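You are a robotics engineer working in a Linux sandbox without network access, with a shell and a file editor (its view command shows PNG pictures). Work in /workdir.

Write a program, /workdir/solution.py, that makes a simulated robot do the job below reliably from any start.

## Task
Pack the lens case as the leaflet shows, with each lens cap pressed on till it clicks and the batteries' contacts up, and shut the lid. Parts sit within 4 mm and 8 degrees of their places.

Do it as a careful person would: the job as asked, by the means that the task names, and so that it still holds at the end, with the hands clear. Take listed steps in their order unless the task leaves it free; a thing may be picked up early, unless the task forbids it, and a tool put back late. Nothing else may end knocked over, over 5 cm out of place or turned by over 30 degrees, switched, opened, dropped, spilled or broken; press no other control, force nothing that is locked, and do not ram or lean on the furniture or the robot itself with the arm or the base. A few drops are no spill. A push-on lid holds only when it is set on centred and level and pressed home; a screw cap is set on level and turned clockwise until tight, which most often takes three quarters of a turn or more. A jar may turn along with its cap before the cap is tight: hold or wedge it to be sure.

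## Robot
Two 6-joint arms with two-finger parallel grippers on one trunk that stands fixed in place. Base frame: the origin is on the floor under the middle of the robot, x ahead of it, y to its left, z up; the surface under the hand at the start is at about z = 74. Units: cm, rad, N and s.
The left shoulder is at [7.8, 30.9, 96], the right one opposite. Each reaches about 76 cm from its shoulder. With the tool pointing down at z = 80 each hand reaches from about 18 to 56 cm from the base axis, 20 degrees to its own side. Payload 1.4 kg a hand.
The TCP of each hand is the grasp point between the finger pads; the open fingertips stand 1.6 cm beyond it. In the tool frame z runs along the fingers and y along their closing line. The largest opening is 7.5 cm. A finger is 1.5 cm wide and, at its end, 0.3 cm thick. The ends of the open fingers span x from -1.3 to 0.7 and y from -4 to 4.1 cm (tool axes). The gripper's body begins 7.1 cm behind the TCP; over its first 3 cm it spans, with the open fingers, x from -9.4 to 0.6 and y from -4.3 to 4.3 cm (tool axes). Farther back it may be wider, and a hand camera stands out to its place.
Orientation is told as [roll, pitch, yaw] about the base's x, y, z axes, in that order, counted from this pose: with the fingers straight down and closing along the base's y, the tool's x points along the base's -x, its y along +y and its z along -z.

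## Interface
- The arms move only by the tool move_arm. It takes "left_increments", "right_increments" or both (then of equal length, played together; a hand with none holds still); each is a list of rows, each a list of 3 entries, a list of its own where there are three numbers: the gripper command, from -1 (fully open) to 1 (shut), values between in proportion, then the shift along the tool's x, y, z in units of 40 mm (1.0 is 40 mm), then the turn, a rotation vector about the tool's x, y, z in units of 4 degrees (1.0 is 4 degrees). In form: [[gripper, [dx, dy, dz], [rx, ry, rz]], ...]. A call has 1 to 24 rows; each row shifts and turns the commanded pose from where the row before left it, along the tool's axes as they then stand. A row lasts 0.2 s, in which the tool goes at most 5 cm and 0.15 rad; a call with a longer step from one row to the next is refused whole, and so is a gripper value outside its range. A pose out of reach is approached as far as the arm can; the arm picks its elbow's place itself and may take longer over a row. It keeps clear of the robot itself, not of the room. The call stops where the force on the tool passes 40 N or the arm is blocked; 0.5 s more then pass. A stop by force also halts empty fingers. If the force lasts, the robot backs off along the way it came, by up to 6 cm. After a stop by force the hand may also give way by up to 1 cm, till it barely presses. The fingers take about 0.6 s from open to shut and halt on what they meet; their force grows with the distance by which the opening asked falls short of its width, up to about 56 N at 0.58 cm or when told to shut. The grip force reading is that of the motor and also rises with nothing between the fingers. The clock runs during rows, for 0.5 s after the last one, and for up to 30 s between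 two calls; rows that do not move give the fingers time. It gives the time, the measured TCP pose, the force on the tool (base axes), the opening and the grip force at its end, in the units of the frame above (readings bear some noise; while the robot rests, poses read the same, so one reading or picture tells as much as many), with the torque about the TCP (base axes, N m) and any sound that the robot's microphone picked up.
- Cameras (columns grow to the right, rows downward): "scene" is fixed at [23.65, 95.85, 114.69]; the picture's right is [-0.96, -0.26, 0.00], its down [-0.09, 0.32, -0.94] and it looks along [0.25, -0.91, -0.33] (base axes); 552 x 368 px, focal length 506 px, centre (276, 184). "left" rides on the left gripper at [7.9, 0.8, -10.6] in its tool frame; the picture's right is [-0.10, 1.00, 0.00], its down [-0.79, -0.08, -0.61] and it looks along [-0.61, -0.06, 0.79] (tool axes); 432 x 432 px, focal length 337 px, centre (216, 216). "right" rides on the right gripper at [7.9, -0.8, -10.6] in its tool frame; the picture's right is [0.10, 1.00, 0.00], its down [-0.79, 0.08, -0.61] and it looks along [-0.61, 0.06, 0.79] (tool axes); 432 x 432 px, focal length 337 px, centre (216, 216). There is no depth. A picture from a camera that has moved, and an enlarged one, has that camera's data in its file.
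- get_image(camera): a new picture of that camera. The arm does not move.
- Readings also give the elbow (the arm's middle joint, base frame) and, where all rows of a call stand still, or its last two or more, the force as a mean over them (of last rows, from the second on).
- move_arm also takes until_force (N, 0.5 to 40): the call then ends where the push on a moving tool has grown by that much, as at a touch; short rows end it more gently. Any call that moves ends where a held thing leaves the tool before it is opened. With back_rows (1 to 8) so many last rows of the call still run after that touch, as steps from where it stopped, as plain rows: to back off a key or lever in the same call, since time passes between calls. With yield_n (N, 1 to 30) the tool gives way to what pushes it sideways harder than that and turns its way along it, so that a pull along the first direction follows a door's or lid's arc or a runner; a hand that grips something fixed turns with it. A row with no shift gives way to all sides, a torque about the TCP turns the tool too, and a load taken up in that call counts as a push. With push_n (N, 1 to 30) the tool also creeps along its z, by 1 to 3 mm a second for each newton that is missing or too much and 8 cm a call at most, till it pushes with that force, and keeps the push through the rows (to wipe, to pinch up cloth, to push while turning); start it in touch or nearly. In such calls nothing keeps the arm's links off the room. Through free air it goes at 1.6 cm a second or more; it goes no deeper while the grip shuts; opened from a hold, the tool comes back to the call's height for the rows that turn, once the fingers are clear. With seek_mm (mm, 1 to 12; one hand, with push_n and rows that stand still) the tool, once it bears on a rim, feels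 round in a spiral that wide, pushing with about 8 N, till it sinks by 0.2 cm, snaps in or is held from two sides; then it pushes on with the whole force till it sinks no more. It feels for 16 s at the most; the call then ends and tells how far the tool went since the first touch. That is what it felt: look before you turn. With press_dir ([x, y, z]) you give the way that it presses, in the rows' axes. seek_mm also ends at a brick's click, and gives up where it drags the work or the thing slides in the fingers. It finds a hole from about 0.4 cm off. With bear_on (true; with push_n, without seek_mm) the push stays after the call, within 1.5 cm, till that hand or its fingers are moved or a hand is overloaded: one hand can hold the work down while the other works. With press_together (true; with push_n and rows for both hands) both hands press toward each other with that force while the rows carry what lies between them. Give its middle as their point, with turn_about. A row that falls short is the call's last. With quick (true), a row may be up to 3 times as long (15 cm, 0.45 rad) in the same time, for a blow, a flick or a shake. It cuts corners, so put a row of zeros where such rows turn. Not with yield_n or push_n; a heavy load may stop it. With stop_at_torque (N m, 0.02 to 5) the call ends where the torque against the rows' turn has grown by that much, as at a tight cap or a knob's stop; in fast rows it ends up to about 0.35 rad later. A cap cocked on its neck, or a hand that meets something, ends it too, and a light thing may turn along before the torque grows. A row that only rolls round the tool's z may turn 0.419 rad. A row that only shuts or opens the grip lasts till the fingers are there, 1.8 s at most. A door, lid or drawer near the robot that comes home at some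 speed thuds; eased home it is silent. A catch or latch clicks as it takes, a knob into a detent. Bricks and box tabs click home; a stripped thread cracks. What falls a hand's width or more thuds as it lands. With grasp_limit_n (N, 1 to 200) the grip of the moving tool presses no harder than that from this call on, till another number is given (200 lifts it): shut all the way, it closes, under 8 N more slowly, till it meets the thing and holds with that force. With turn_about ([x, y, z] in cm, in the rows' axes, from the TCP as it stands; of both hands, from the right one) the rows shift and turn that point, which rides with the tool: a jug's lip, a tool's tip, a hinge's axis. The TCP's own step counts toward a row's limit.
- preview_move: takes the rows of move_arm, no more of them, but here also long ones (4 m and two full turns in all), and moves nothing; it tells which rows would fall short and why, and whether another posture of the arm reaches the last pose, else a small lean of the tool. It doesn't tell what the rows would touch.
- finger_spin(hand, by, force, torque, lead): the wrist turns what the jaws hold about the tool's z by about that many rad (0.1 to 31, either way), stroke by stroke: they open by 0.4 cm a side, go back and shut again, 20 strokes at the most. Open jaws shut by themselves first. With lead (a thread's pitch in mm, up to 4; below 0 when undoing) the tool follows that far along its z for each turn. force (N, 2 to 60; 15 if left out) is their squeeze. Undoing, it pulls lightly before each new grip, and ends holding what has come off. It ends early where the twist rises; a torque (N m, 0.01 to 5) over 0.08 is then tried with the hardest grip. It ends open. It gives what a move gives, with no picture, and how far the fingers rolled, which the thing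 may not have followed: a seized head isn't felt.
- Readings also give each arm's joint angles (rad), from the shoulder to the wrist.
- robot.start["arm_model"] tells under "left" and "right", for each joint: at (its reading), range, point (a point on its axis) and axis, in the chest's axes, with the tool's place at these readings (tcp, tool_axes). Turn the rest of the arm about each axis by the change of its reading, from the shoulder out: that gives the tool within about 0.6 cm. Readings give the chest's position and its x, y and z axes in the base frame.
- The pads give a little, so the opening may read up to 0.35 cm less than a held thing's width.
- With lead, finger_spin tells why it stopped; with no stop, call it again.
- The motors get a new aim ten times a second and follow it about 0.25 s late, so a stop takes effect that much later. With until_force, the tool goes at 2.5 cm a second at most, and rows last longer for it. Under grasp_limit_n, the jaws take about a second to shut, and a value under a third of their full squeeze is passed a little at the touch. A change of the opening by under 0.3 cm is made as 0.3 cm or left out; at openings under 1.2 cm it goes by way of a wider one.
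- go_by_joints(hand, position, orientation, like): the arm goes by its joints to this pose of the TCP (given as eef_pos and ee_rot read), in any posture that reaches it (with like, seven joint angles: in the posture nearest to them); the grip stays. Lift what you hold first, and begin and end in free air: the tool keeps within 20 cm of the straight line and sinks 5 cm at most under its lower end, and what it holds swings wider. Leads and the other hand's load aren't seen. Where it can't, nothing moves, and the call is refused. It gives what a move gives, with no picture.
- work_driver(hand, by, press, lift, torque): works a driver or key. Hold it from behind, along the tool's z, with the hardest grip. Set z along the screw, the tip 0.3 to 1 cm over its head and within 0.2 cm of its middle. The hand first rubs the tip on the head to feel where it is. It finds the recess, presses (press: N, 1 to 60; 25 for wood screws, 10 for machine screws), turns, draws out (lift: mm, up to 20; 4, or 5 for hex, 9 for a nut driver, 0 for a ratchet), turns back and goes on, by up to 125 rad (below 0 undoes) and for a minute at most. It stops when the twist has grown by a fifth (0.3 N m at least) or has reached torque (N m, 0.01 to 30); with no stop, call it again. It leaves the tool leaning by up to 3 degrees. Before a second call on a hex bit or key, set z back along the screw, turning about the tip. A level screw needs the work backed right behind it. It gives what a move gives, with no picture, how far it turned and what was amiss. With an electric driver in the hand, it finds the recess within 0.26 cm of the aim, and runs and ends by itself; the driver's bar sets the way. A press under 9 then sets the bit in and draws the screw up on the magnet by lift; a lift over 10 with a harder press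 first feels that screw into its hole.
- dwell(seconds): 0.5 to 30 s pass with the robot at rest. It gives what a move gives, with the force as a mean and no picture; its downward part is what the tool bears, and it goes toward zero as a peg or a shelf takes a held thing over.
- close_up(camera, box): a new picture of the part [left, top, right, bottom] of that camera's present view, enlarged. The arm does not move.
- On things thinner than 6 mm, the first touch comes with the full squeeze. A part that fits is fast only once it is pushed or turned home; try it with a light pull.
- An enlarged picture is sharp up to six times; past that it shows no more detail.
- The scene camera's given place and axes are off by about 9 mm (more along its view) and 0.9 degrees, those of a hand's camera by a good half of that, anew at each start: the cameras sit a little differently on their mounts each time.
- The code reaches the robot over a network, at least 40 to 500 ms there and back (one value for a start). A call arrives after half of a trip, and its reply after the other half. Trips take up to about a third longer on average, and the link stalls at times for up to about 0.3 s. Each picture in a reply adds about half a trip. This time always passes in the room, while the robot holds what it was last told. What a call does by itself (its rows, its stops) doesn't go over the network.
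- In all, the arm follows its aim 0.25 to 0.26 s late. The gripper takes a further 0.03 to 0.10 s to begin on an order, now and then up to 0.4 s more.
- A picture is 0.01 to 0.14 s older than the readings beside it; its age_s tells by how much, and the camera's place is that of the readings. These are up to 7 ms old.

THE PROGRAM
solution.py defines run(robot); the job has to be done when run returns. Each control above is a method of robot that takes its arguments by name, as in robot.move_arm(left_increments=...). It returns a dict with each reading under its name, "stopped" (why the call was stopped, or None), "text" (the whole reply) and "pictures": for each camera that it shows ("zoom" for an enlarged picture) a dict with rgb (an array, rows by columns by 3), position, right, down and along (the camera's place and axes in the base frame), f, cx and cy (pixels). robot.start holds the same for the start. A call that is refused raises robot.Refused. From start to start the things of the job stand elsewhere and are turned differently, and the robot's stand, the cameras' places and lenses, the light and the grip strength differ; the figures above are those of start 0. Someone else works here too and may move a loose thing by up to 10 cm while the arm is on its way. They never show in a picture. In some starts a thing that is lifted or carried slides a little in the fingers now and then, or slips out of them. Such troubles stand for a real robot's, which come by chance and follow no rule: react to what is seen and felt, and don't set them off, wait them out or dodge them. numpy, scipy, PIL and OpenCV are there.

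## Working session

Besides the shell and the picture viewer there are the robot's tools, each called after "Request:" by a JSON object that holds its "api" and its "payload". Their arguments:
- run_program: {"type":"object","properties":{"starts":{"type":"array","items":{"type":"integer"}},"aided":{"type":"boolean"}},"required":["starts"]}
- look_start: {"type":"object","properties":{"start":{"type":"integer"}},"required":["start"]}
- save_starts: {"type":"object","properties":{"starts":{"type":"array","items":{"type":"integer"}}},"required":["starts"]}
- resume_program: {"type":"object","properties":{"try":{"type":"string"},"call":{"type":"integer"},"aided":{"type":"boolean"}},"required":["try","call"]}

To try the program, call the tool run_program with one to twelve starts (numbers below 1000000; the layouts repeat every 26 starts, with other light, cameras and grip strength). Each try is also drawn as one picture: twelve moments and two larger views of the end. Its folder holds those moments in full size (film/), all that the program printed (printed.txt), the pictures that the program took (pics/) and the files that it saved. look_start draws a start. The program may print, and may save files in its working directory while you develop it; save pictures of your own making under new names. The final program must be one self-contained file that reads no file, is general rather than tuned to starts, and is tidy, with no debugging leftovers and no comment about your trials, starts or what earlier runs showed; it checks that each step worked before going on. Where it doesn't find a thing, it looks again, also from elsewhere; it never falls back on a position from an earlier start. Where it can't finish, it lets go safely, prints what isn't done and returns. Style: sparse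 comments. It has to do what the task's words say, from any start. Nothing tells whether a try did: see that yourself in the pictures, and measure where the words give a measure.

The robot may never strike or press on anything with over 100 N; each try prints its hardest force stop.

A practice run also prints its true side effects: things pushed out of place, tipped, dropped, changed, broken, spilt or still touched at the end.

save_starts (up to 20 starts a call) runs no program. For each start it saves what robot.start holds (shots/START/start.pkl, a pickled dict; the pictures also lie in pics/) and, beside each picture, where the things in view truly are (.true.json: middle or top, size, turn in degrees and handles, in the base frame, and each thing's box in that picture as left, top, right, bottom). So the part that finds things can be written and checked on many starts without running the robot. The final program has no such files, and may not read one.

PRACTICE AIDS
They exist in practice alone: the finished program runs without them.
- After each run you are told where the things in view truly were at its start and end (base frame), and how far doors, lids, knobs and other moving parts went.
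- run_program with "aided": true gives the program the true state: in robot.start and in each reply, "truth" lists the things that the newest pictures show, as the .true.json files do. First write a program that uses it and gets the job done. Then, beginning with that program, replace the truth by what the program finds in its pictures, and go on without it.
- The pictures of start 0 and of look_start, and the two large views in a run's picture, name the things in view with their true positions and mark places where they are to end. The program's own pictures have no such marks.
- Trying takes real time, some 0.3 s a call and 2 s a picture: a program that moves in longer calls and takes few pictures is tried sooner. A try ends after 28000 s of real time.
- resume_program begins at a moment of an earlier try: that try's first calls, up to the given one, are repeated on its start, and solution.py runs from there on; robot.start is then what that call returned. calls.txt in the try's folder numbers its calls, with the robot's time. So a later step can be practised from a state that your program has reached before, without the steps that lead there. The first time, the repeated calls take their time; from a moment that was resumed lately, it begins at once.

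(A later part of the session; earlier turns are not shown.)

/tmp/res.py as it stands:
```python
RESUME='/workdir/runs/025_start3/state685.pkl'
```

```bash
cd /workdir; cat src/h_plan.py src/i_hands.py
```

```text
# Choosing grips. A grip is the tool's pose in the part's frame; grips are tabled by yaw and by tilt of the hand.

TILTS = np.radians(np.arange(-16, 57, 8))
BITE = {'lens': 1.1, 'cap': 1.15, 'filter': 1.3, 'battery': 1.5}
SQUEEZE = {'lens': 40, 'cap': 50, 'filter': 25, 'battery': 35}
Carry = namedtuple('Carry', 'cost arm part grip pose seat')


def cheapest(options):
    return min(options, key=lambda option: option[0])


def grips(part):
    yaws = np.arange(0, 2 * np.pi - 0.01, np.pi / 2 if part.period else np.pi / 10)
    pad = part.size[2] - BITE[part.kind] + 0.5 * np.cos(TILTS) + 0.65 * np.abs(np.sin(TILTS))
    return turn(2, yaws)[:, None] @ shift(z=pad) @ turn(1, -TILTS) @ DOWN @ shift(z=-1.1)


def breadth(part, grip):
    if part.period:
        return np.abs(grip[..., :2, 1]) @ part.size[:2]
    return part.size[0] - 0.62 * (part.kind == 'lens') + 0 * grip[..., 0, 0]


def hover(tool, height):
    """The tool drawn back, halfway between straight up and along its fingers."""
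    way = EZ - tool[..., :3, 2]
    return shift(*np.moveaxis(way / way[..., 2:] * np.asarray(height)[..., None], -1, 0)) @ tool


def hover_height(tool):
    return np.maximum(TABLE + 8.6 - tool[..., 2, 3], 3.5)


def strain(arm, stations, solids, width):
    """How awkward it is to work through each column of tool poses; infinite where it can't be done."""
    q = arm.joints(np.array(stations))
    room, cost = slack(q).min(0), np.full(q.shape[1:-1], np.inf)
    for opening in np.unique(np.round(width, 1)):
        rows = (room > 0.03) & (np.round(width, 1) == opening)
        if rows.any():
            gap, height = np.moveaxis(arm.gaps(q[:, rows], solids, opening).min(0), -1, 0)
            cost[rows] = np.where((gap > 0.3) & (height > 0.15), 0.5 / np.clip(gap, 0.3, 2), np.inf)
    tilt = np.arccos(np.clip(-stations[0][..., 2, 2], -1, 1))
    return cost + 0.06 / (np.abs(room) + 0.04) + (tilt / 0.6) ** 2 + 0.4 * q[0, ..., 4] ** 2 + 0.12 * q[0, ..., 5] ** 2


def pick_strain(arm, part, pose, solids):
    tool = pose @ grips(part)
    stations = [tool, shift(z=2.5) @ tool] + [hover(tool, k * hover_height(tool)) for k in (0.5, 1)]
    return strain(arm, stations, solids, np.minimum(breadth(part, grips(part)) + 1.7, 7.5))


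def rise(part):
    return 3.0 if part.kind == 'cap' else DEPTH + 3.5


def place_strain(arm, part, pose, solids):
    tool = pose @ grips(part)
    cost = strain(arm, [shift(z=k * rise(part)) @ tool for k in (0, 0.5, 1)], solids, breadth(part, grips(part)) + 1.0)
    if part.kind == 'cap':
        # A hand that gives way sideways when it presses down would drag the cap off centre.
        q = arm.joints(tool)
        give = (fk(arm.side, loaded(arm.side, q, EZ)) - fk(arm.side, q))[..., :3, 3]
        cost += (np.arccos(unit(give)[..., 2]) / 0.55) ** 2
    return cost


def best_carry(arm, part, picks, places, pose, seat=None):
    """The cheapest grip that suits both ends, with the part turned in its place as that needs."""
    count = len(picks)
    total = picks[:, None] + places[None]
    if part.period:
        total[(np.arange(count)[:, None] + np.arange(count)) % 2 == 1] = np.inf
    pick, place, tilt = np.unravel_index(total.argmin(), total.shape)
    return Carry(total.min(), arm, part, grips(part)[pick, tilt], pose @ turn(2, (place - pick) * 2 * np.pi / count), seat)


def free_spots(world, part, solids, count):
    """Random poses on the table with room around them, and how much."""
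    (front, right), (_, left) = world.table
    spots = flat(*RANDOM.uniform([front + 5.5, right + 2, -np.pi], [56, left - 2, np.pi], (count, 3)).T)
    room = np.min([s.distance(spots[:, :3, 3] + EZ * z) for s in solids for z in (1, 5)], 0) - part.size[:2].max() / 2
    return spots[room > 2.5], room[room > 2.5]


# Swinging the lid: the open fingers straddle its edge and ride along with it.

Swing = namedtuple('Swing', 'cost arm way goal')
LID_PLAY = 5 * DEG


def straddle(edge, heading, slant, roll):
    """The tool in the lid's frame, pointing along heading in the lid's plane and by slant down through it."""
    half, sin, cos = LID_DEPTH / 2, np.abs(np.sin(slant)), np.cos(slant)
    depth = half * sin + 1.7
    aside = np.sign(slant) * ((half + depth * sin) / cos - half * cos) / 2
    frame = shift(edge[..., 0], edge[..., 1], half) @ turn(2, heading) @ turn(1, slant)
    return frame @ shift(depth - 1.6, 0, aside) @ turn(1, np.pi / 2) @ turn(2, roll)


def lid_angles(way, start, goal, gap, count):
    """From the angle start to goal, but no lower than where the led point is gap above the case."""
    return np.linspace(start, np.maximum(goal, -gap / way[..., 1]), count, axis=-1)


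def lid_path(case, way, angles):
    """Tool poses at the lid's angles. A way holds the point on the edge, its inward heading, the hand's own
    heading and slant at the start and at the end, and its roll."""
    x, y, inward, veer0, veer1, slant0, slant1, roll = [c[..., None] for c in np.moveaxis(way, -1, 0)]
    share = np.clip((LID_OPEN - angles) / (LID_OPEN - 0.15), 0, 1)
    return lid_frame(case, angles) @ straddle(np.stack([x, y], -1), inward + veer0 + (veer1 - veer0) * share,
                                              slant0 + (slant1 - slant0) * share, roll)


def plan_lid(arm, world, case, start, goal, skip=()):
    """The cheapest way for this arm to lead the lid from one angle to another."""
    edges = [(x, -LID_LENGTH, np.pi / 2) for x in (-13, -9, -5, 5, 9, 13)] + [(-15.5, -15, 0), (15.5, -15, np.pi)]
    k, *rest = grid(range(len(edges)), span(0.9, 0.3), span(0.9, 0.3), span(0.6, 0.2), [0.45, 0.58], [-np.pi / 2, np.pi / 2])
    ways = np.c_[(np.array(edges)[k], *rest)]
    ways = ways[slack(arm.joints(lid_path(case, ways, np.full((1, 1), max(start, goal)))[:, 0])) > 0.04]
    angles = lid_angles(ways, start, goal, 2.2, 7)[:, [0, *range(7), 6]]
    tools = lid_path(case, ways, angles) @ shift(z=-5 * np.r_[1, np.zeros(7), goal > 0])
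    q = arm.joints(tools)
    room = slack(q).min(1)
    cost = 0.1 / (np.abs(room) + 0.05) + np.square(ways[:, 3:6]).sum(1) + np.abs(np.diff(q, axis=1)).max((1, 2))
    solids, hand = world.solids(('lid', *skip), case) + STAND, hand_balls(7.5)
    for best in np.split(np.argsort(np.where(room > 0.04, cost, np.inf))[:min(700, (room > 0.04).sum())], [40, 200]):
        for station in range(8, -1, -1):
            if len(best):
                points = apply(inv(lid_frame(case, angles[best, station])) @ tools[best, station], hand[:, :3])
                lid = np.min([s.distance(points + HINGE * EY) - hand[:, 3] for s in case_solids(shift(), 0)[2:]], (0, 2))
                rest = arm.gaps(q[best, station], solids, 7.5)
                best = best[(rest > [0.1 if station > 6 else 0.5, 1]).all(1) & (lid > 0.1)]
        if len(best):
            return Swing(cost[best[0]], arm, ways[best[0]], goal)
    return Swing(np.inf, arm, None, goal)


# Sliding the case: the shut fingers stand in an empty pocket and pull. It trails like a sledge.

CASE_CENTRE, CASE_GYRATION, PIN_DEPTH = np.array([0, 2.0]), 13.0, 1.8
Drag = namedtuple('Drag', 'arm pocket way length poses')


def trail(case, pocket, ways, steps):
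    """The case's pose after each centimetre for which the pocket is pulled along each of the ways."""
    point, yaw, poses = (case @ np.r_[pocket, 0, 1])[:2], np.full(len(ways), yaw_of(case)), []
    lever = pocket - CASE_CENTRE
    for step in range(1, steps + 1):
        r = turn(2, yaw)[:, :2, :2] @ lever
        yaw = yaw + (r[:, 0] * ways[:, 1] - r[:, 1] * ways[:, 0]) / (CASE_GYRATION ** 2 + lever @ lever)
        poses.append(flat(*(point + step * ways).T, yaw, FOAM) @ shift(*-pocket))
    return np.stack(poses, 1)


def pin_poses(arm, point):
    """Tool poses, by roll and tilt, with the shut fingers' ends at a point of the foam's plane, sunk into it."""
    heading = np.arctan2(point[1] - 30 * arm.side, point[0] - 6)
    lean = flat(*point[:2], heading, FOAM - PIN_DEPTH) @ turn(2, span(0.5, 0.5))[:, None] @ turn(1, -TILTS[1:-1])
    return lean[:, :, None] @ DOWN @ turn(2, span(1.6, 0.8)) @ shift(z=-1.6)


def pin_strain(arm, world, case, pocket, skip=()):
    tool = pin_poses(arm, case @ np.r_[pocket, 0, 1])
    stations = [hover(tool, height) for height in (PIN_DEPTH + 1, PIN_DEPTH + 5)]
    cost = strain(arm, stations, world.solids(skip, case) + STAND, np.zeros(tool.shape[:-2]))
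    return np.where(slack(arm.joints(tool)) > 0.03, cost, np.inf)


def outline(thing):
    """Upright discs (x, y, radius, height) that stand for a thing seen from above."""
    if thing.kind == 'rack':
        points = apply(thing.pose, oblong(0, 0, 0, *thing.size[:2] - 1, 1.5)[0])
        return np.array([[x, y, 0.7, 2] for x, y, _ in points])
    radius = (norm(thing.size[:2]) if thing.period else thing.size[0]) / 2
    return np.array([[*thing.pose[:2, 3], radius, thing.size[2] + 0.5]])


def clearance(cases, discs):
    """How far each disc stays from the case, its handle and its open lid, for many poses of the case."""
    x, y, _ = np.moveaxis(apply(inv(cases), discs[:, :3]), -1, 0)
    back = np.where(discs[:, 3] <= 2, HINGE + 0.5, HINGE + 3.7 + 0.33 * discs[:, 3])
    boxes = (np.abs(x) - 15.5, np.maximum(y - back, -8.7 - y)), (np.abs(x) - 4.8, np.abs(y + 9.4) - 2)
    return np.min([np.hypot(np.maximum(a, 0), np.maximum(b, 0)) for a, b in boxes], 0) - discs[:, 2]


# Taking things and putting them down.

class Hands(Lookout):
    def pick(self, carry):
        arm, part, grip = carry.arm, carry.part, carry.grip
        self.use(arm)
        across, expected = breadth(part, grip), part.pose
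        arm.set_width(min(across + 1.7, 7.5), grasp_limit_n=SQUEEZE[part.kind])
        tool = expected @ grip
        arm.travel(arm.joints(hover(tool, hover_height(tool))))
        if not self.inspect(arm, part):
            self.lose(part)
        if norm(part.pose[:2, 3] - expected[:2, 3]) > 1:
            raise Trouble(f'the {part.name} has moved')
        tool = part.pose @ grip
        arm.go(hover(tool, BITE[part.kind] + 0.6))
        arm.settle(hover(tool, BITE[part.kind] + 0.6), 0.25, 0.4)
        arm.go(tool, 0.6)
        arm.settle(tool, 0.15, 0.12)
        arm.set_width(0, 6)
        if abs(arm.width - across + 0.1) > 0.4:
            arm.set_width(min(across + 1.7, 7.5), 3)
            raise Trouble(f'the grip on the {part.name} failed')
        # The closing fingers centre the part and square it up.
        arm.hold = arm.first_hold = from_twist(to_twist(inv(arm.tool) @ tool) * [1, 0, 1, 0, 1, 0]) @ inv(grip)
        arm.held, arm.held_width = part, arm.width
        arm.go(shift(z=2.5) @ arm.tool, 0.5)
        self.check_hold(arm)

    def lose(self, part):
        thing = self.world.rack if part.kind == 'filter' else part
        self.lost, thing.pose = thing.pose[:3, 3], None
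        raise Trouble(f'the {thing.name} is not where it was')

    def check_hold(self, arm, view=None):
        """Finds how the part sits in the fingers; it may have slid or swung about the pads."""
        part = arm.held
        view = view or self.view(arm, part.solid(arm.tool @ arm.hold).corners(0.6))
        x, z, pitch = grid(span(0.66, 0.06), span(1.2, 0.06) - 0.24, span(24 * DEG, 1.5 * DEG))
        holds = shift(x, 0, z + 1.1) @ turn(1, pitch) @ shift(z=-1.1) @ arm.first_hold
        unlikely = 0.09 * np.log1p((x * x + z * z) / 0.16 + (pitch / 0.06) ** 2)
        hold = holds[np.argmax(match(view, part.close, view.tool @ holds, 0.06) - unlikely)]
        R = np.kron(np.eye(2), hold[:3, :3])
        fit = Fit(view, part.close, inv(arm.mount) @ hold, (0.14, 0.08, 0.05),
                  R.T @ doubt(0.05, 0.06, 0.05, 0.015, 0.01, 0.015) @ R)
        if fit.support > 0.6:
            arm.hold = arm.mount @ fit.pose
        part.pose = arm.tool @ arm.hold

    def tool_for(self, arm, pose, planned):
        """The tool's pose that puts the held part at pose, turned as near to the planned one as the part allows."""
        tool = pose @ inv(arm.hold)
        error = wrap(yaw_of(planned @ turn(2, np.pi / 2)) - yaw_of(tool @ turn(2, np.pi / 2)))
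        return pose @ turn(2, error - wrap(error, arm.held.period) if arm.held.period else error) @ inv(arm.hold)

    def sight(self, arm, seat):
        """The held part's place, as the hand's camera has it from here."""
        world, part = self.world, arm.held
        part.pose = arm.tool @ arm.hold
        case = world.see_case(self.view(arm).without([part.solid()]))
        if case is None:
            self.unseen += 1
            case = world.case
        if part.kind != 'cap':
            self.check_hold(arm)
            return case @ seat
        lens = world.part('lens', part.colour)
        lens.pose = case @ lens.seat
        view = self.view(arm, np.vstack([part.solid().corners(0.4), DEPTH * EZ + lens.solid().corners(0.3)[:20]]))
        self.check_hold(arm, view)
        view = view.without([part.solid()])
        fit = Fit(view, world.unhidden(view, lens.model, lens.pose, (lens, part)) or lens.model, inv(view.pose) @ lens.pose,
                  (0.35, 0.2, 0.1, 0.06), doubt(0.15, 0.15, 0.04, 0.003, 0.003, 0.001))
        return (fit.world if fit.support > 0.5 else lens.pose) @ inv(lens.seat) @ seat

    def insert(self, carry):
        world, arm, part = self.world, carry.arm, carry.part
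        depth = CAP_DEPTH if part.kind == 'cap' else DEPTH
        goal, self.unseen = world.case @ carry.seat, 0

        def target(up):
            return shift(z=up) @ self.tool_for(arm, goal, carry.pose @ carry.grip)

        def height():
            return (inv(goal) @ arm.tool @ arm.hold)[2, 3]

        arm.travel(arm.joints(target(rise(part))))
        goal = self.sight(arm, carry.seat)
        for attempt, nudge in enumerate((0, 0, -0.2, 0.2, 0)):
            if slack(arm.joints(target(0))) < 0 or lean_of(inv(carry.pose @ carry.grip) @ target(0)) > 12 * DEG:
                raise Trouble(f'the {part.name} has swung in the fingers')
            arm.go(target(depth + 1))
            arm.settle(target(depth + 1), 0.2, 0.3)
            goal = shift(*nudge * unit(arm.tool[:3, 0] * [1, 1, 0])) @ self.sight(arm, carry.seat)
            if self.unseen > attempt + 1:
                world.case_lost = True
                raise Trouble('the case is not where it was')
            arm.go(target(depth + 0.45), 0.3)
            arm.settle(target(depth + 0.45), 0.1, 0.2)
            if (self.press_on if part.kind == 'cap' else self.slide_in)(arm, target, height):
                arm.line(shift(z=-0.2) @ arm.tool, 0.6)
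                self.let_go(arm, 1.0)
                part.seat = carry.seat
                arm.go(shift(z=4) @ arm.tool)
                return self.check_seat(arm, part)
            arm.line(arm.tool, 0.6)
            arm.go(shift(z=depth + 1.2 - height()) @ arm.tool, 0.5)
            self.check_hold(arm)
        raise Trouble(f'the {part.name} does not go in')

    def check_seat(self, arm, part):
        world = self.world
        seated = world.case @ part.seat
        view = self.view(arm, part.solid(seated).corners(1.0))
        poses = seated @ shift(*grid(span(0.48, 0.08), span(0.48, 0.08), np.arange(-0.4, DEPTH + 0.3, 0.1)))
        scores = match(view, world.unhidden(view, part.close, seated, (part,)) or part.close, poses, 0.08)
        return view, poses, scores

    def slide_in(self, arm, target, height):
        arm.line(target(DEPTH - 1.8), 0.25)
        if height() < DEPTH - 0.7:
            arm.line(target(-0.7), 0.3)
        if 0.5 <= height() < DEPTH - 0.7:
            arm.push(target(0), -6 * EZ)
        return height() < 0.5

    def press_on(self, arm, target, height):
        """Presses straight down till the cap clicks; one that stays on the lens's rim is felt round it first."""
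        arm.heard = ''
        arm.line(target(CAP_DEPTH - 0.5), 0.2)
        arm.push(target(height()), -5 * EZ)
        if height() > CAP_DEPTH - 0.35:
            down = {'press_dir': (-arm.tool[2, :3]).tolist()}
            if arm.play([], 3, push_n=12, seek_mm=4, **down):
                arm.play([shift(z=-0.3 * k) @ arm.aim for k in (1, 2, 3)], 0, until_force=0.5)
        for force in (11, 17, 24):
            if 'snap' not in arm.heard and height() < CAP_DEPTH - 0.35:
                arm.push(target(height()), -force * EZ)
        return 'snap' in arm.heard

    def let_go(self, arm, room):
        arm.set_width(min(arm.width + room, 7.5), 2)
        arm.held.pose, arm.held = arm.tool @ arm.hold, None
        arm.aim = fk(arm.side, arm.q)

    def set_down(self, carry):
        arm, part = carry.arm, carry.part

        def target(up):
            return shift(z=up) @ self.tool_for(arm, carry.pose, carry.pose @ carry.grip)

        arm.travel(arm.joints(target(2.5)))
        self.check_hold(arm)
        arm.go(target(0.6), 0.6)
        arm.settle(target(0.6), 0.4, 0.25)
        arm.line(target(-0.7), 0.25)
        arm.line(shift(z=-0.15) @ arm.tool, 0.4)
        self.let_go(arm, 1.8)
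        part.pose = level(part.pose, TABLE)
        arm.go(hover(arm.tool, hover_height(arm.tool)), 0.7)
        if not self.inspect(arm, part):
            self.lose(part)

    def carry(self, carry):
        self.pick(carry)
        (self.set_down if carry.seat is None else self.insert)(carry)

    def drag(self, drag):
        world, arm = self.world, drag.arm
        self.use(arm)
        arm.set_width(0, 3)
        costs = [pin_strain(arm, world, case, drag.pocket) for case in (world.case, drag.poses[-1])]
        choice = np.unravel_index(np.argmin(sum(costs)), costs[0].shape)

        def pin(way):
            return pin_poses(arm, (world.case @ np.r_[drag.pocket, 0, 1])[:2] + way * drag.way)[choice]

        def gone():
            return (arm.tool @ shift(z=1.6) - pin(0) @ shift(z=1.6))[:2, 3] @ drag.way

        arm.travel(arm.joints(hover(pin(0), PIN_DEPTH + 5)))
        world.see_case(self.view(arm))
        for up in (PIN_DEPTH + 0.6, 0):
            arm.go(hover(pin(0), up), 0.7)
            arm.settle(hover(pin(0), up), 0.4, 0.3)
        end, force = drag.length + (1.5 if drag.pocket[1] > 0 else 0.7), 0.0
        for _ in range(30):
            before = gone()
            if before > end - 0.4 or force > 26 or arm.tool[2, 3] > pin(before)[2, 3] + 1.2:
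                break
            arm.push(pin(min(before + 1.5, end)), force * np.r_[drag.way, 0], 0.7)
            force = max(force + 3 * (min(1.3, end - before) - gone() + before), 0)
        share = int(np.clip(gone() - end + drag.length - 0.5, 0, len(drag.poses) - 1))
        arm.line(shift(*-0.5 * drag.way) @ arm.tool, 0.7)
        arm.aim = fk(arm.side, arm.q)
        world.calibration.put_case(drag.poses[share], 1.5)
        world.case_lost = True
        arm.go(hover(arm.tool, PIN_DEPTH + 5))

    def find_case(self):
        """Looks for the case where it is thought to be, then all around."""
        world, views = self.world, []
        for arm in sorted(self.arms, key=lambda arm: norm(arm.q - arm.park), reverse=True) * 2:
            self.use(arm)
            points = apply(world.case, CASE_EDGES.place[::5])
            for view in self.view_of(arm, points, ('case',), 30 + 4 * len(views)):
                views.append(view)
                world.calibration.put_case(world.case, 1.5)
                if world.see_case(view) is not None or len(views) > 1 and world.search_case(views):
                    world.case_lost = False
                    return
        raise Trouble('the case was not found')

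    def swing(self, swing):
        world, (_, arm, way, goal) = self.world, swing
        self.use(arm)
        arm.set_width(7.5, 3)
        angles = lid_angles(way, world.lid, goal - LID_PLAY * (goal == LID_AJAR), 1.3, int(abs(goal - world.lid) / 0.05) + 2)
        tools = lid_path(world.case, way, angles)
        arm.travel(arm.joints(tools[0] @ shift(z=-5)))
        for back in (2.5, 0):
            arm.go(tools[0] @ shift(z=-back), 0.7)
            arm.settle(tools[0] @ shift(z=-back), 0.3, 0.3)
        arm.play(fk(arm.side, arm.joints(tools)))
        world.lid = goal
        if goal:
            arm.go(lid_path(world.case, way, np.array([goal]))[0], 0.5)
            arm.go(arm.tool @ shift(z=-5), 0.7)
        else:
            out = -(world.case @ turn(2, way[2]))[:3, 0]
            arm.line(shift(*2.4 * out - 0.3 * EZ) @ tools[-1], 0.2)
            arm.go(shift(*1.2 * out + 6 * EZ) @ arm.tool)
        self.see_lid(arm)

    def see_lid(self, arm):
        world, angles = self.world, np.radians(np.arange(-3, 112, 0.7))
        points = apply(lid_frame(world.case, world.lid), oblong(0, -HINGE, 2, 31, 17.4, 3)[0])
        for distance in (34, 42):
            for view in self.view_of(arm, points, ('case', 'lid', *world.parts), distance):
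                scores = match(view, LID_EDGES, lid_frame(world.case, angles), 0.35)
                fit = Fit(view, LID_EDGES, inv(view.pose) @ lid_frame(world.case, angles[scores.argmax()]),
                          (0.6, 0.4, 0.2, 0.1), doubt(0.3, 0.3, 0.2, 0.04, 0.004, 0.012))
                if fit.support > 0.5 and fit.count > 30:
                    angle = -to_twist(inv(world.case) @ fit.world)[3]
                    world.lid = 0.0 if angle < 3 * DEG else LID_OPEN if angle > LID_OPEN - 4 * DEG else angle
                    return

    def put_back(self, arm):
        """Stands the held part on the table, however it sits in the fingers."""
        part, grip = arm.held, inv(arm.hold)
        solids = self.world.solids((part,)) + STAND
        spots = free_spots(self.world, part, solids, 3000)[0]
        tips = apply(grip, hand_balls(arm.width)[:, :3])[:, 2] - hand_balls(arm.width)[:, 3]
        tool = shift(z=max(0.2 - tips.min(), 0)) @ spots @ grip
        cost = strain(arm, [tool, shift(z=2.5) @ tool, hover(tool, 5)], solids, np.full(len(spots), min(arm.width + 1.8, 7.5)))
        cost += norm(tool[:, :3, 3] - arm.tool[:3, 3]) / 15
        if not np.isfinite(cost).any():
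            raise Trouble(f'there is nowhere to put the {part.name}')
        self.set_down(Carry(cost.min(), arm, part, grip, spots[cost.argmin()], None))
```

```bash
cd /workdir; cat src/j_job.py; cat dev/b.sh dev/build.py dev/dbg.py dev/full.py
```

```text
# Deciding what to do next.

KINDS = 'lens', 'cap', 'filter', 'battery'
LIMIT = {'take': 5.5, 'lens': 4.5, 'cap': 4.5, 'filter': 4.5, 'battery': 4.5, 'lid': 4.0}
Need = namedtuple('Need', 'part strain limit')


class Planner(Hands):
    def around(self, part, case=None, skip=(), lid=None):
        """The solids to stay clear of while handling a part; a cap is to touch its lens."""
        lenses = [p for p in self.world.parts if part.kind == 'cap' and p.colour == part.colour and p.seat is not None]
        return self.world.solids((part, *skip, *lenses), case, lid) + STAND

    def picks(self, part, pose, solids):
        return {arm: pick_strain(arm, part, pose, solids) for arm in self.arms}

    def places(self, part, case, solids):
        return [(arm, seat, place_strain(arm, part, case @ seat, solids))
                for arm in self.arms for seat in self.world.free_seats(part)]

    def direct(self, part, picks, places, case):
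        return cheapest(best_carry(arm, part, picks[arm], table, case @ seat, seat) for arm, seat, table in places)

    def aside(self, part, case, avoid=()):
        """To the best spot on the table from which to take the part to its seat once the case is at this pose."""
        picks = self.picks(part, part.pose, self.around(part))
        places = self.places(part, case, self.around(part, case, self.world.loose(), LID_OPEN))
        solids = self.world.solids((part,)) + STAND + case_solids(case)
        options = [Carry(np.inf, None, part, None, None, None)]
        for spot, room in list(zip(*free_spots(self.world, part, solids + list(avoid), 800)))[:50]:
            there = self.picks(part, spot, solids)
            first = cheapest(best_carry(arm, part, picks[arm], there[arm], spot) for arm in picks)
            second = min(self.direct(part, there, places, case).cost, 10)
            options.append(first._replace(cost=first.cost + second + 4 / room + norm(spot[:3, 3] - part.pose[:3, 3]) / 80))
        return cheapest(options)

    def next_carry(self, part, skip=()):
        """Straight to its seat, or first to a spot where the same or the other hand can take it better."""
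        solids, case = self.around(part, skip=skip), self.world.case
        picks, places = self.picks(part, part.pose, solids), self.places(part, case, solids)
        direct = self.direct(part, picks, places, case)
        least = min(table.min() for _, _, table in places) + min(table.min() for table in picks.values())
        if skip:
            return direct._replace(cost=least)
        if direct.cost <= least + {'cap': 1.5, 'filter': 10}.get(part.kind, 3):
            return direct
        relay = self.aside(part, case)
        return direct if direct.cost < relay.cost else relay

    def unblock(self, parts):
        """Takes away a neighbour that keeps the hands from one of these parts."""
        standing = [p for p in self.world.loose() if p.kind != 'filter' and p.pose is not None]
        for part in parts:
            near = sorted(set(standing) - {part}, key=lambda p: norm(p.pose[:2, 3] - part.pose[:2, 3]))[:4]
            for others in [[p] for p in near] + [near]:
                if others and np.isfinite(self.next_carry(part, others).cost):
                    keep_out = [Solid(part.pose, (-9, 9), (-9, 9), (0, 6), 9)]
                    carry = cheapest(self.aside(other, self.world.case, keep_out) for other in others)
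                    if np.isfinite(carry.cost):
                        return carry
        raise Trouble(f'the {parts[0].name} is out of reach')

    def taking(self, part, *lids):
        """The need to reach a part with the lid at one of these angles. The limit allows for a far part's own strain."""
        def strain_at(case):
            return min(table.min() for lid in lids
                       for table in self.picks(part, part.pose, self.around(part, case, self.world.loose(), lid)).values())
        return Need(part, strain_at, max(LIMIT['take'], strain_at(shift(x=500)) + 1.5))

    def placing(self, part, seat):
        earlier = [p for p in self.world.loose() if KINDS.index(p.kind) <= KINDS.index(part.kind)]

        def strain_at(case):
            solids = self.around(part, case, self.world.loose(), LID_OPEN)
            solids += [p.solid(case @ s) for p in earlier for s in p.seats() if norm(s[:2, 3] - seat[:2, 3]) > 1]
            return min(place_strain(arm, part, case @ seat, solids).min() for arm in self.arms)
        return Need(part, strain_at, LIMIT[part.kind])

    def shutting(self):
        def strain_at(case):
            return min(plan_lid(arm, self.world, case, LID_OPEN, 0.0, self.world.loose()).cost for arm in self.arms)
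        return Need(None, strain_at, LIMIT['lid'])

    def swing_to(self, goal):
        return cheapest(plan_lid(arm, self.world, self.world.case, self.world.lid, goal) for arm in self.arms)

    def pull_options(self, case, pockets, discs, least):
        """Every drag from this pose by an arm that reaches a pocket, with the discs that it comes too near."""
        ways = circle(0, 0, 0, 1, 16)[0][:, :2]
        corners = case_solids(shift())[0].corners()
        front = min(apply(self.world.case, corners)[:, 0].min() - 0.5, self.world.table[0, 0] + 0.5)
        for pocket in pockets:
            cost, arm = cheapest((pin_strain(arm, self.world, case, pocket, self.world.loose()).min(), arm) for arm in self.arms)
            if cost < 5:
                poses = trail(case, pocket, ways, 11)
                near = np.logical_or.accumulate(clearance(poses, discs) < least, 1)
                on_table = apply(poses, corners)[..., 0].min(-1) > front
                for k, length in zip(*grid(range(len(ways)), (3, 5, 7, 9, 11))):
                    if on_table[k, length - 1]:
                        yield Drag(arm, pocket, ways[k], length, poses[k, :length]), near[k, length - 1], cost

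    def plan_drags(self, needs, spare):
        """The cheapest drags after which all needs are met, and the parts to take out of their way first.
        spare holds the needs to reach those parts that can be taken at present."""
        world, movable = self.world, {need.part for need in spare}
        things = [t for t in world.loose() + [world.rack] if t.pose is not None]
        owners = np.array([t for t in things for _ in outline(t)] + [None] * len(world.leaflet_outline()))
        discs = np.vstack([outline(t) for t in things] + [world.leaflet_outline()])
        least = np.minimum(clearance(world.case, discs) - 0.2, 1.5)
        pockets = {tuple(seat[:2, 3]) for p in world.loose('lens') + world.loose('battery') for seat in world.free_seats(p)}
        heap, order, tried, expanded = [(0.0, 0, (), frozenset(), False)], itertools.count(1), set(), set()

        def cell(case, size):
            return tuple(np.round(np.r_[case[:2, 3], 18 * yaw_of(case)] / size))

        def holds(need, drag):
            return all(need.strain(case) < need.limit - 0.7 for case in drag.poses[:-3:-1])

        def pinned(drag):
            return pin_strain(drag.arm, world, drag.poses[-1], drag.pocket, world.loose()).min() < 5

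        while heap and len(tried) < 2500:
            cost, _, drags, in_way, done = heapq.heappop(heap)
            if done:
                return drags, in_way
            case = drags[-1].poses[-1] if drags else world.case
            if drags and cell(case, 2) not in tried:
                unmet = next((need for need in needs if not holds(need, drags[-1])), None)
                if unmet:
                    needs = [unmet] + [need for need in needs if need is not unmet]
                elif pinned(drags[-1]):
                    buried = {need.part for need in spare if not holds(need, drags[-1])} - in_way
                    heapq.heappush(heap, (cost + 3 * len(buried), next(order), drags, in_way | buried, True))
                else:
                    continue
                tried.add(cell(case, 2))
            if len(drags) < 4 and cell(case, 4) not in expanded and (not drags or pinned(drags[-1])):
                expanded.add(cell(case, 4))
                for drag, near, effort in self.pull_options(case, map(np.array, sorted(pockets)), discs, least):
                    met = frozenset(owners[near]) - in_way
                    if met <= movable and cell(drag.poses[-1], 2) not in tried:
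                        extra = 2.5 + drag.length / 6 + effort / 2 + 3 * len(met)
                        heapq.heappush(heap, (cost + extra, next(order), drags + (drag,), in_way | met, False))
        return None

    def next_move(self):
        """The case is slid till all is in reach, parts behind the lid are fetched with it half lowered, then all is packed."""
        world, case, loose = self.world, self.world.case, self.world.loose()
        if not loose:
            return self.swing_to(0.0)
        known = [p for p in loose if p.pose is not None]
        spare = [need for need in (self.taking(p, LID_OPEN) for p in known) if need.strain(case) <= need.limit]
        shut_in = [p for p in known if p not in [need.part for need in spare]]
        behind = [n.part for n in (self.taking(p, min(world.lid, LID_AJAR) if world.lid > 1.4 else world.lid) for p in shut_in)
                  if n.part.kind != 'filter' and n.strain(case) <= n.limit and n.part.failures < 3]
        if world.lid < LID_OPEN:
            carry = cheapest([Carry(np.inf, *[None] * 5)] + [self.aside(p, case, case_solids(case)) for p in behind])
            return carry if np.isfinite(carry.cost) else self.swing_to(LID_OPEN)
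        due = next(world.loose(kind) for kind in KINDS if world.loose(kind))
        needs = [self.taking(p, LID_OPEN) if p.kind == 'filter' else self.taking(p, LID_OPEN, LID_AJAR)
                 for p in shut_in + [need.part for need in spare if need.part.kind == 'filter']]
        needs = [need for need in needs if np.isfinite(need.limit)] + [self.shutting()]
        needs += [self.placing(p, seat) for p in {p.name: p for p in loose}.values() for seat in world.free_seats(p)]
        spare = [need for need in spare if need.part.kind != 'filter']
        unmet = [need for need in needs if need.strain(case) > need.limit]
        if len(known) < len(loose) and self.peeks < 1 and np.isfinite(self.swing_to(LID_AJAR).cost):
            self.peeks += 1
            return self.swing_to(LID_AJAR)
        plan = unmet and self.hopeful and self.plan_drags(unmet + [n for n in needs if n not in unmet], spare)
        self.hopeful = self.hopeful and plan is not None
        if plan:
            return self.clear_way(*plan, due)
        carries = [self.next_carry(p) for p in due if p.pose is not None and p not in behind]
        carry = min(carries, key=lambda carry: carry.cost + 2 * carry.part.failures, default=None)
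        if behind and np.isfinite(self.swing_to(LID_AJAR).cost):
            self.hopeful = True
            return self.swing_to(LID_AJAR)
        if carry and np.isfinite(carry.cost):
            return carry
        for need in unmet:
            plan = need.part in due and self.plan_drags([need], spare)
            if plan:
                return self.clear_way(*plan, due)
        if not carries:
            raise Trouble(f'the {due[0].name} was not found')
        return self.unblock([carry.part for carry in carries])

    def clear_way(self, drags, in_way, due):
        """Packs or sets aside one of the parts in the case's way; with none left, the first drag."""
        if not in_way:
            return drags[0]
        swept = [s for drag in drags for case in drag.poses[::2] for s in case_solids(case)]
        options = []
        for part in in_way:
            carry = self.next_carry(part) if part in due else None
            if not (carry and carry.seat is not None and carry.cost < 6
                    and all(norm(carry.seat[:2, 3] - drag.pocket) > 1 for drag in drags) and part.kind != 'battery'):
                carry = self.aside(part, drags[-1].poses[-1], swept)
            options.append(carry)
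        carry = cheapest(options)
        return carry if np.isfinite(carry.cost) else self.unblock(list(in_way))


class Packer(Planner):
    def __init__(self, robot):
        super().__init__(robot)
        self.hopeful, self.move, self.peeks = True, None, 0

    def pack(self):
        self.survey()
        world, troubles = self.world, 0
        for _ in range(90):
            try:
                if troubles and self.move is not None:
                    self.recover()
                self.step()
                if not world.loose() and world.lid < 3 * DEG:
                    return
            except Trouble as trouble:
                print(trouble)
                troubles += 1
                if troubles > 20:
                    raise
        raise Trouble('it takes too many steps')

    def step(self):
        world = self.world
        self.move = 'search'
        if world.case_lost:
            self.find_case()
        if self.lost is not None:
            self.search([t for t in world.loose() + [world.rack] if t.kind != 'filter'], near=self.lost)
            self.lost = None
        self.move = self.next_move()
        if isinstance(self.move, Swing):
            if self.move.way is None:
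                raise Trouble('the lid is out of reach')
            self.swing(self.move)
            if any(p.pose is None for p in world.parts):
                self.lost = (world.case @ shift(y=HINGE + 9))[:3, 3]
        else:
            (self.drag if isinstance(self.move, Drag) else self.carry)(self.move)
        self.move = None

    def recover(self):
        """Takes back any push, gets the hand clear, and stands a part that it still holds on the table."""
        if isinstance(self.move, Carry):
            self.move.part.failures += 1
        self.move = 'recover'
        for arm in self.arms:
            if norm((arm.q - arm.park) * LEVER) < 4:
                continue
            if arm.held is not None and arm.width < arm.held_width - 0.45:
                self.lost, arm.held.pose, arm.held = arm.tool[:3, 3], None, None
            arm.line(arm.tool, 0.6)
            if arm.tool[2, 3] < TABLE + 12:
                arm.go(shift(z=3) @ arm.tool, 0.6)
                arm.go(hover(arm.tool, max(TABLE + 12 - arm.tool[2, 3], 0.0)))
            if arm.held is not None:
                self.check_hold(arm)
                self.put_back(arm)

    def withdraw(self):
        for arm in self.arms:
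            arm.travel(arm.park)


def run(robot):
    packer = Packer(robot)
    try:
        packer.pack()
        packer.withdraw()
    except Trouble as trouble:
        print('Not finished:', trouble)
# usage: b.sh [state.pkl] [extra appendix...]
cd /workdir; st=$1; [ -n "$st" ] && shift
if [ -n "$st" ] && [ "$st" != - ]; then echo "RESUME='/workdir/runs/$st'" > /tmp/res.py; else echo > /tmp/res.py; fi
python dev/build.py dev/dbg.py dev/full.py /tmp/res.py "$@"
import sys,glob
s=''.join(open(f).read() for f in sorted(glob.glob('/workdir/src/[a-z]_*.py')))
for f in sys.argv[1:]: s+='\n\n'+open(f).read()
open('/workdir/solution.py','w').write(s);print(len(s.splitlines()),'lines')
# ---- development appendix ----
import json as _json, time as _time, pickle as _pickle, traceback as _tb, os as _os
np.set_printoptions(precision=2,suppress=True,linewidth=200)
class Spy:
    def __init__(s,r): s.r=r;s.start=r.start;s.Refused=r.Refused;s.n=0;s.t=0;s.truth={};s.last=r.start;s.note(r.start)
    def note(s,x):
        s.now=x.get('truth') or getattr(s,'now',[])
        new={}
        if x.get('truth'): print(_json.dumps([s.n,s.t,[{k:t[k] for k in('name','centre','yaw','tilt','foot_top_z','now') if k in t} for t in x['truth']]]),file=open('truth.jsonl','a'))
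        for t in x.get('truth') or []: new.setdefault(t['name'],[]).append(t)
        for n,l in new.items():
            s.truth[n]=l+[o for o in s.truth.get(n,[]) if n=='camera battery' and len(l)<2 and norm(np.subtract(o['centre'],l[0]['centre']))>3][:1]
    def __getattr__(s,name):
        def f(**k):
            x=getattr(s.r,name)(**k);s.n+=1;s.t=x.get('t',s.t);s.note(x)
            if 't' in x: s.last=x
            if name!='get_image' and name!='close_up' and JOB is not None:
                for a in JOB.arms:
                    if a.name+'_increments' in k:
                        c=copy.copy(a);c.read(x);rows=k[a.name+'_increments']
                        print(s.n,round(s.t,1),a.name,len(rows),'at',c.tool[:3,3],'off',fk(a.side,c.q)[:3,3]-a.aim[:3,3],'F',c.force,'w',c.width,{q:v for q,v in k.items() if 'incr' not in q},file=open('trace.txt','a'))
                        if len(k)>1: print('   ',x['text'][:600].replace('\n',' | '),file=open('trace.txt','a'))
            for l in x['text'].splitlines():
                if any(w in l.lower() for w in('sound','heard','click','thud','left the','slip')): log('TEXT',l[:200])
            if x.get('stopped'): log('STOP',x['stopped'][:130])
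            if x.get('pictures'): s.pic=list(x['pictures'].values())[0]
            return x
        return f
SPY=None;JOB=None
def log(*a): print(f'[{SPY.n} {SPY.t:.0f}s]',*a,file=open('log.txt','a'))
def tname(t): return {'lens':f'{t.colour}-ringed lens','cap':f'{t.colour} lens cap','battery':'camera battery','rack':'filter rack','filter':f'{t.colour} filter'}[t.kind]
def true_case():
    c=SPY.truth['lens case'][0];return flat(*c['centre'][:2],c['yaw']*DEG,FOAM)@shift(y=1.3)
def true_poses(t): return [flat(*x['centre'][:2],x['yaw']*DEG,x['foot_top_z'][0]) for x in SPY.truth.get(tname(t),[])]
def true_err(t):
    if t.pose is None: return 'none'
    if not true_poses(t) or 'lens case' not in SPY.truth: return '?'
    G=JOB.world.case@inv(true_case());return round(float(min(norm((G@P)[:2,3]-t.pose[:2,3]) for P in true_poses(t))),2)
_vi=View.__init__
def _v(s,p,a): _vi(s,p,a);s.rgb=np.asarray(p['rgb']);s.n=SPY.n
View.__init__=_v
def snap(v,items,tag):
    im=np.ascontiguousarray((255*(v.rgb/255.)**.7).astype(np.uint8));im[np.isnan(v.log[...,0])&(np.indices(im.shape[:2]).sum(0)%12==0)]=0
    for m,T,idx in items:
        for pts,col in((m.place[m.facing(inv(T)[:3,3])],(255,0,255)),(m.place[idx] if len(idx) else m.place[:0],(0,255,255))):
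            uv=v.pixels(apply(T,pts))
            for p in uv[np.isfinite(uv[:,0])]:
                if abs(p).max()<3000: cv2.circle(im,(int((p[0]-.5)*16),int((p[1]-.5)*16)),14,col,-1,16,4)
    cv2.putText(im,f'{v.n} {tag}',(4,424),0,0.5,(255,255,0),1,16);_os.makedirs('dbg',exist_ok=True);cv2.imwrite(f'dbg/{v.n:04d}_{tag.split()[0]}.jpg',im[...,::-1])
_fi=Fit.__init__
def _f(s,view,model,*a,**k): _fi(s,view,model,*a,**k);s.model=model;view.last=s
Fit.__init__=_f
def traced(cls,name,after):
    old=getattr(cls,name)
    def new(s,*a,**k):
        r=old(s,*a,**k);after(s,r,*a,**k);return r
    setattr(cls,name,new)
def _refit(s,r,view,thing,pose,within):
    f=getattr(view,'last',None);tag=f'refit {thing.name} '+(f'm{r.merit:.2f} s{r.support:.2f} moved {r.world[:3,3]-pose[:3,3]}' if r else 'NONE')
    snap(view,[(f.model,f.pose,f.index)] if f else [],tag);log(' ',tag);dump(view,'refit',part=thing.name,pose=pose,within=within)
traced(World,'refit',_refit)
def save_state(j,fn=None):
    w=j.world;_pickle.dump(dict(x=w.calibration.x,P=w.calibration.P,leaflet=w.leaflet,lid=w.lid,table=w.table,things=[(t.pose,t.seat) for t in w.parts+[w.rack]],truth=SPY.truth,n=SPY.n,
        lens={a.name:a.lens for a in j.arms},grip=[a.grip for a in j.arms],more={k:getattr(j,k,None) for k in('hopeful','peeks')}),open(fn or f'state{SPY.n}.pkl','wb'))
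def load_state(cls,robot,fn):
    global SPY,JOB
    S=_pickle.load(open(fn,'rb'));SPY=Spy(robot);SPY.start=dict(robot.start,pictures=S['lens']);SPY.n=S['n'];SPY.truth=S['truth'];JOB=j=cls(SPY);w=j.world
    w.calibration.x,w.calibration.P,w.leaflet,w.lid,w.case_known=S['x'],S['P'],S['leaflet'],S['lid'],True
    w.table=S.get('table',np.array([[25.,-40],[70,40]]))
    for t,(p,k) in zip(w.parts+[w.rack],S['things']):
        t.pose=p;t.seat=None if k is None or k is False else min(t.seats(),key=lambda a:norm((w.case@a-p)[:2,3])) if k is True else k
    for a,g in zip(j.arms,S['grip']): a.grip=g
    j.__dict__.update(S.get('more',{}))
    return j
def dump(v,tag,**k):
    _os.makedirs('views',exist_ok=True);w=JOB.world
    _pickle.dump(dict(png=cv2.imencode('.jpg',v.rgb,[cv2.IMWRITE_JPEG_QUALITY,97,cv2.IMWRITE_JPEG_SAMPLING_FACTOR,0x111111])[1],f=v.f,centre=v.centre,q=v.q,width=v.width,side=v.arm.side,x=w.calibration.x.copy(),truth=SPY.now,known=SPY.truth,things=[(t.pose,t.seat) for t in w.parts+[w.rack]],lid=w.lid,**k),open(f'views/{v.n:04d}_{tag}.pkl','wb'))
_ch=Hands.check_hold
def _check(s,arm,view=None):
    old=arm.hold;view=view or s.view(arm,arm.held.solid(arm.tool@arm.hold).corners(0.6));r=_ch(s,arm,view);f=view.last;new=arm.hold
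    snap(view,[(f.model,f.pose,f.index)],f'hold s{f.support:.2f} n{f.count}');dump(view,'hold',part=arm.held.name,first=arm.first_hold,old=old,new=new)
    d=to_twist(shift(z=-1.1)@new@inv(arm.first_hold)@shift(z=1.1))
    log(f'  hold s{f.support:.2f} n{f.count} w{arm.width} shift',d[:3],'turn',d[3:]/DEG);return r
Hands.check_hold=_check
_sc=World.see_case
def _see(s,view):
    r=_sc(s,view)
    if s.table is not None: dump(view,'case',case=r)
    return r
World.see_case=_see
def _tilt(T): return round(np.degrees(np.arccos(np.clip(-T[2,2],-1,1))))
def _nm(s,m):
    if isinstance(m,Drag): log('MOVE drag',m.arm.name,m.pocket,m.way,m.length,'from',s.world.case[:2,3],round(yaw_of(s.world.case)/DEG),'to',m.poses[-1][:2,3],round(yaw_of(m.poses[-1])/DEG))
    elif isinstance(m,Swing): log('MOVE lid',m.arm.name,round(m.goal/DEG),round(m.cost,1),m.way)
    else: log('MOVE',m.part.name,m.arm.name,'tilt',_tilt(m.grip),'cost',round(m.cost,1),'from',m.part.pose[:2,3],'err',true_err(m.part),'SEAT' if m.seat is not None else f'aside {m.pose[:2,3]}')
_next=Packer.next_move
def _n(s):
    save_state(s);m=_next(s);_nm(s,m);return m
Packer.next_move=_n
def _truth(part,seat):
    if 'lens case' not in SPY.truth or not true_poses(part): return ''
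    P=min([inv(true_case()@seat)@P for P in true_poses(part)],key=lambda P:norm(P[:3,3]))
    return f"TRUE {P[:3,3]} yaw {round(wrap(yaw_of(P),np.pi)/DEG) if part.period else 0} tilt {[t['tilt'] for t in SPY.truth[tname(part)]]}"
def _ins(s,r,arm,target,height): log('  IN',r,f'h {height():.2f}',arm.force,_truth(arm.held,s.move.seat))
traced(Hands,'slide_in',_ins);traced(Hands,'press_on',_ins)
traced(Hands,'sight',lambda s,r,arm,seat:log('  sight unseen',s.unseen,'est',(inv(r)@arm.tool@arm.hold)[:3,3],_truth(arm.held,seat)))
traced(Hands,'see_lid',lambda s,r,arm:log('  lid',round(s.world.lid/DEG,1),[t['now'] for t in SPY.truth.get('lens case lid',[])]))
traced(Hands,'find_case',lambda s,r:log('  case',s.world.case[:2,3],round(yaw_of(s.world.case)/DEG),(true_case()[:2,3],round(yaw_of(true_case())/DEG)) if SPY.truth else ''))
traced(Lookout,'search',lambda s,r,*a,**k:log('  search',r,[(t.name,true_err(t)) for t in s.world.parts+[s.world.rack] if t.seat is None and (true_err(t) in('none',) or true_err(t)!='?' and true_err(t)>0.7)],'leaflet',s.world.leaflet is not None))
def _seat(s,r,arm,part):
    view,poses,scores=r;k=scores.argmax();seated=s.world.case@part.seat;d=(inv(seated)@poses[k])[:3,3]
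    snap(view,[(part.close,inv(view.pose)@poses[k],[])],f'seat {scores[k]:.2f}');dump(view,'seat',part=part.name,seat=part.seat)
    log(f'  seat {scores[k]:.2f}',d,_truth(part,part.seat))
traced(Hands,'check_seat',_seat)
traced(World,'measure_table',lambda s,r,v:log('  table',s.table.ravel(),'cal',s.calibration.x[3:]*np.tile([57.3]*6+[1,1,1,57.3,57.3,57.3]*2,2)))
_rec=Packer.recover
def _r(s): log('RECOVER');_rec(s)
Packer.recover=_r
_run=run
def run(robot):
    global SPY,JOB
    SPY=Spy(robot);init=Packer.__init__
    def new(s,r):
        global JOB
        init(s,r);JOB=s
    Packer.__init__=new
    if RESUME:
        j=load_state(Packer,robot,RESUME);Packer.__new__=lambda c,r:j;Packer.__init__=lambda s,r:None;j.survey=lambda:None
    try: _run(SPY)
    except Exception: _tb.print_exc(file=_sys.stdout)
    log('END cpu',round(_time.process_time()))
import sys as _sys
RESUME=None
_print=print
def print(*a,**k):
    if 'file' not in k and SPY is not None: log('!!',*a)
    _print(*a,**k)
```

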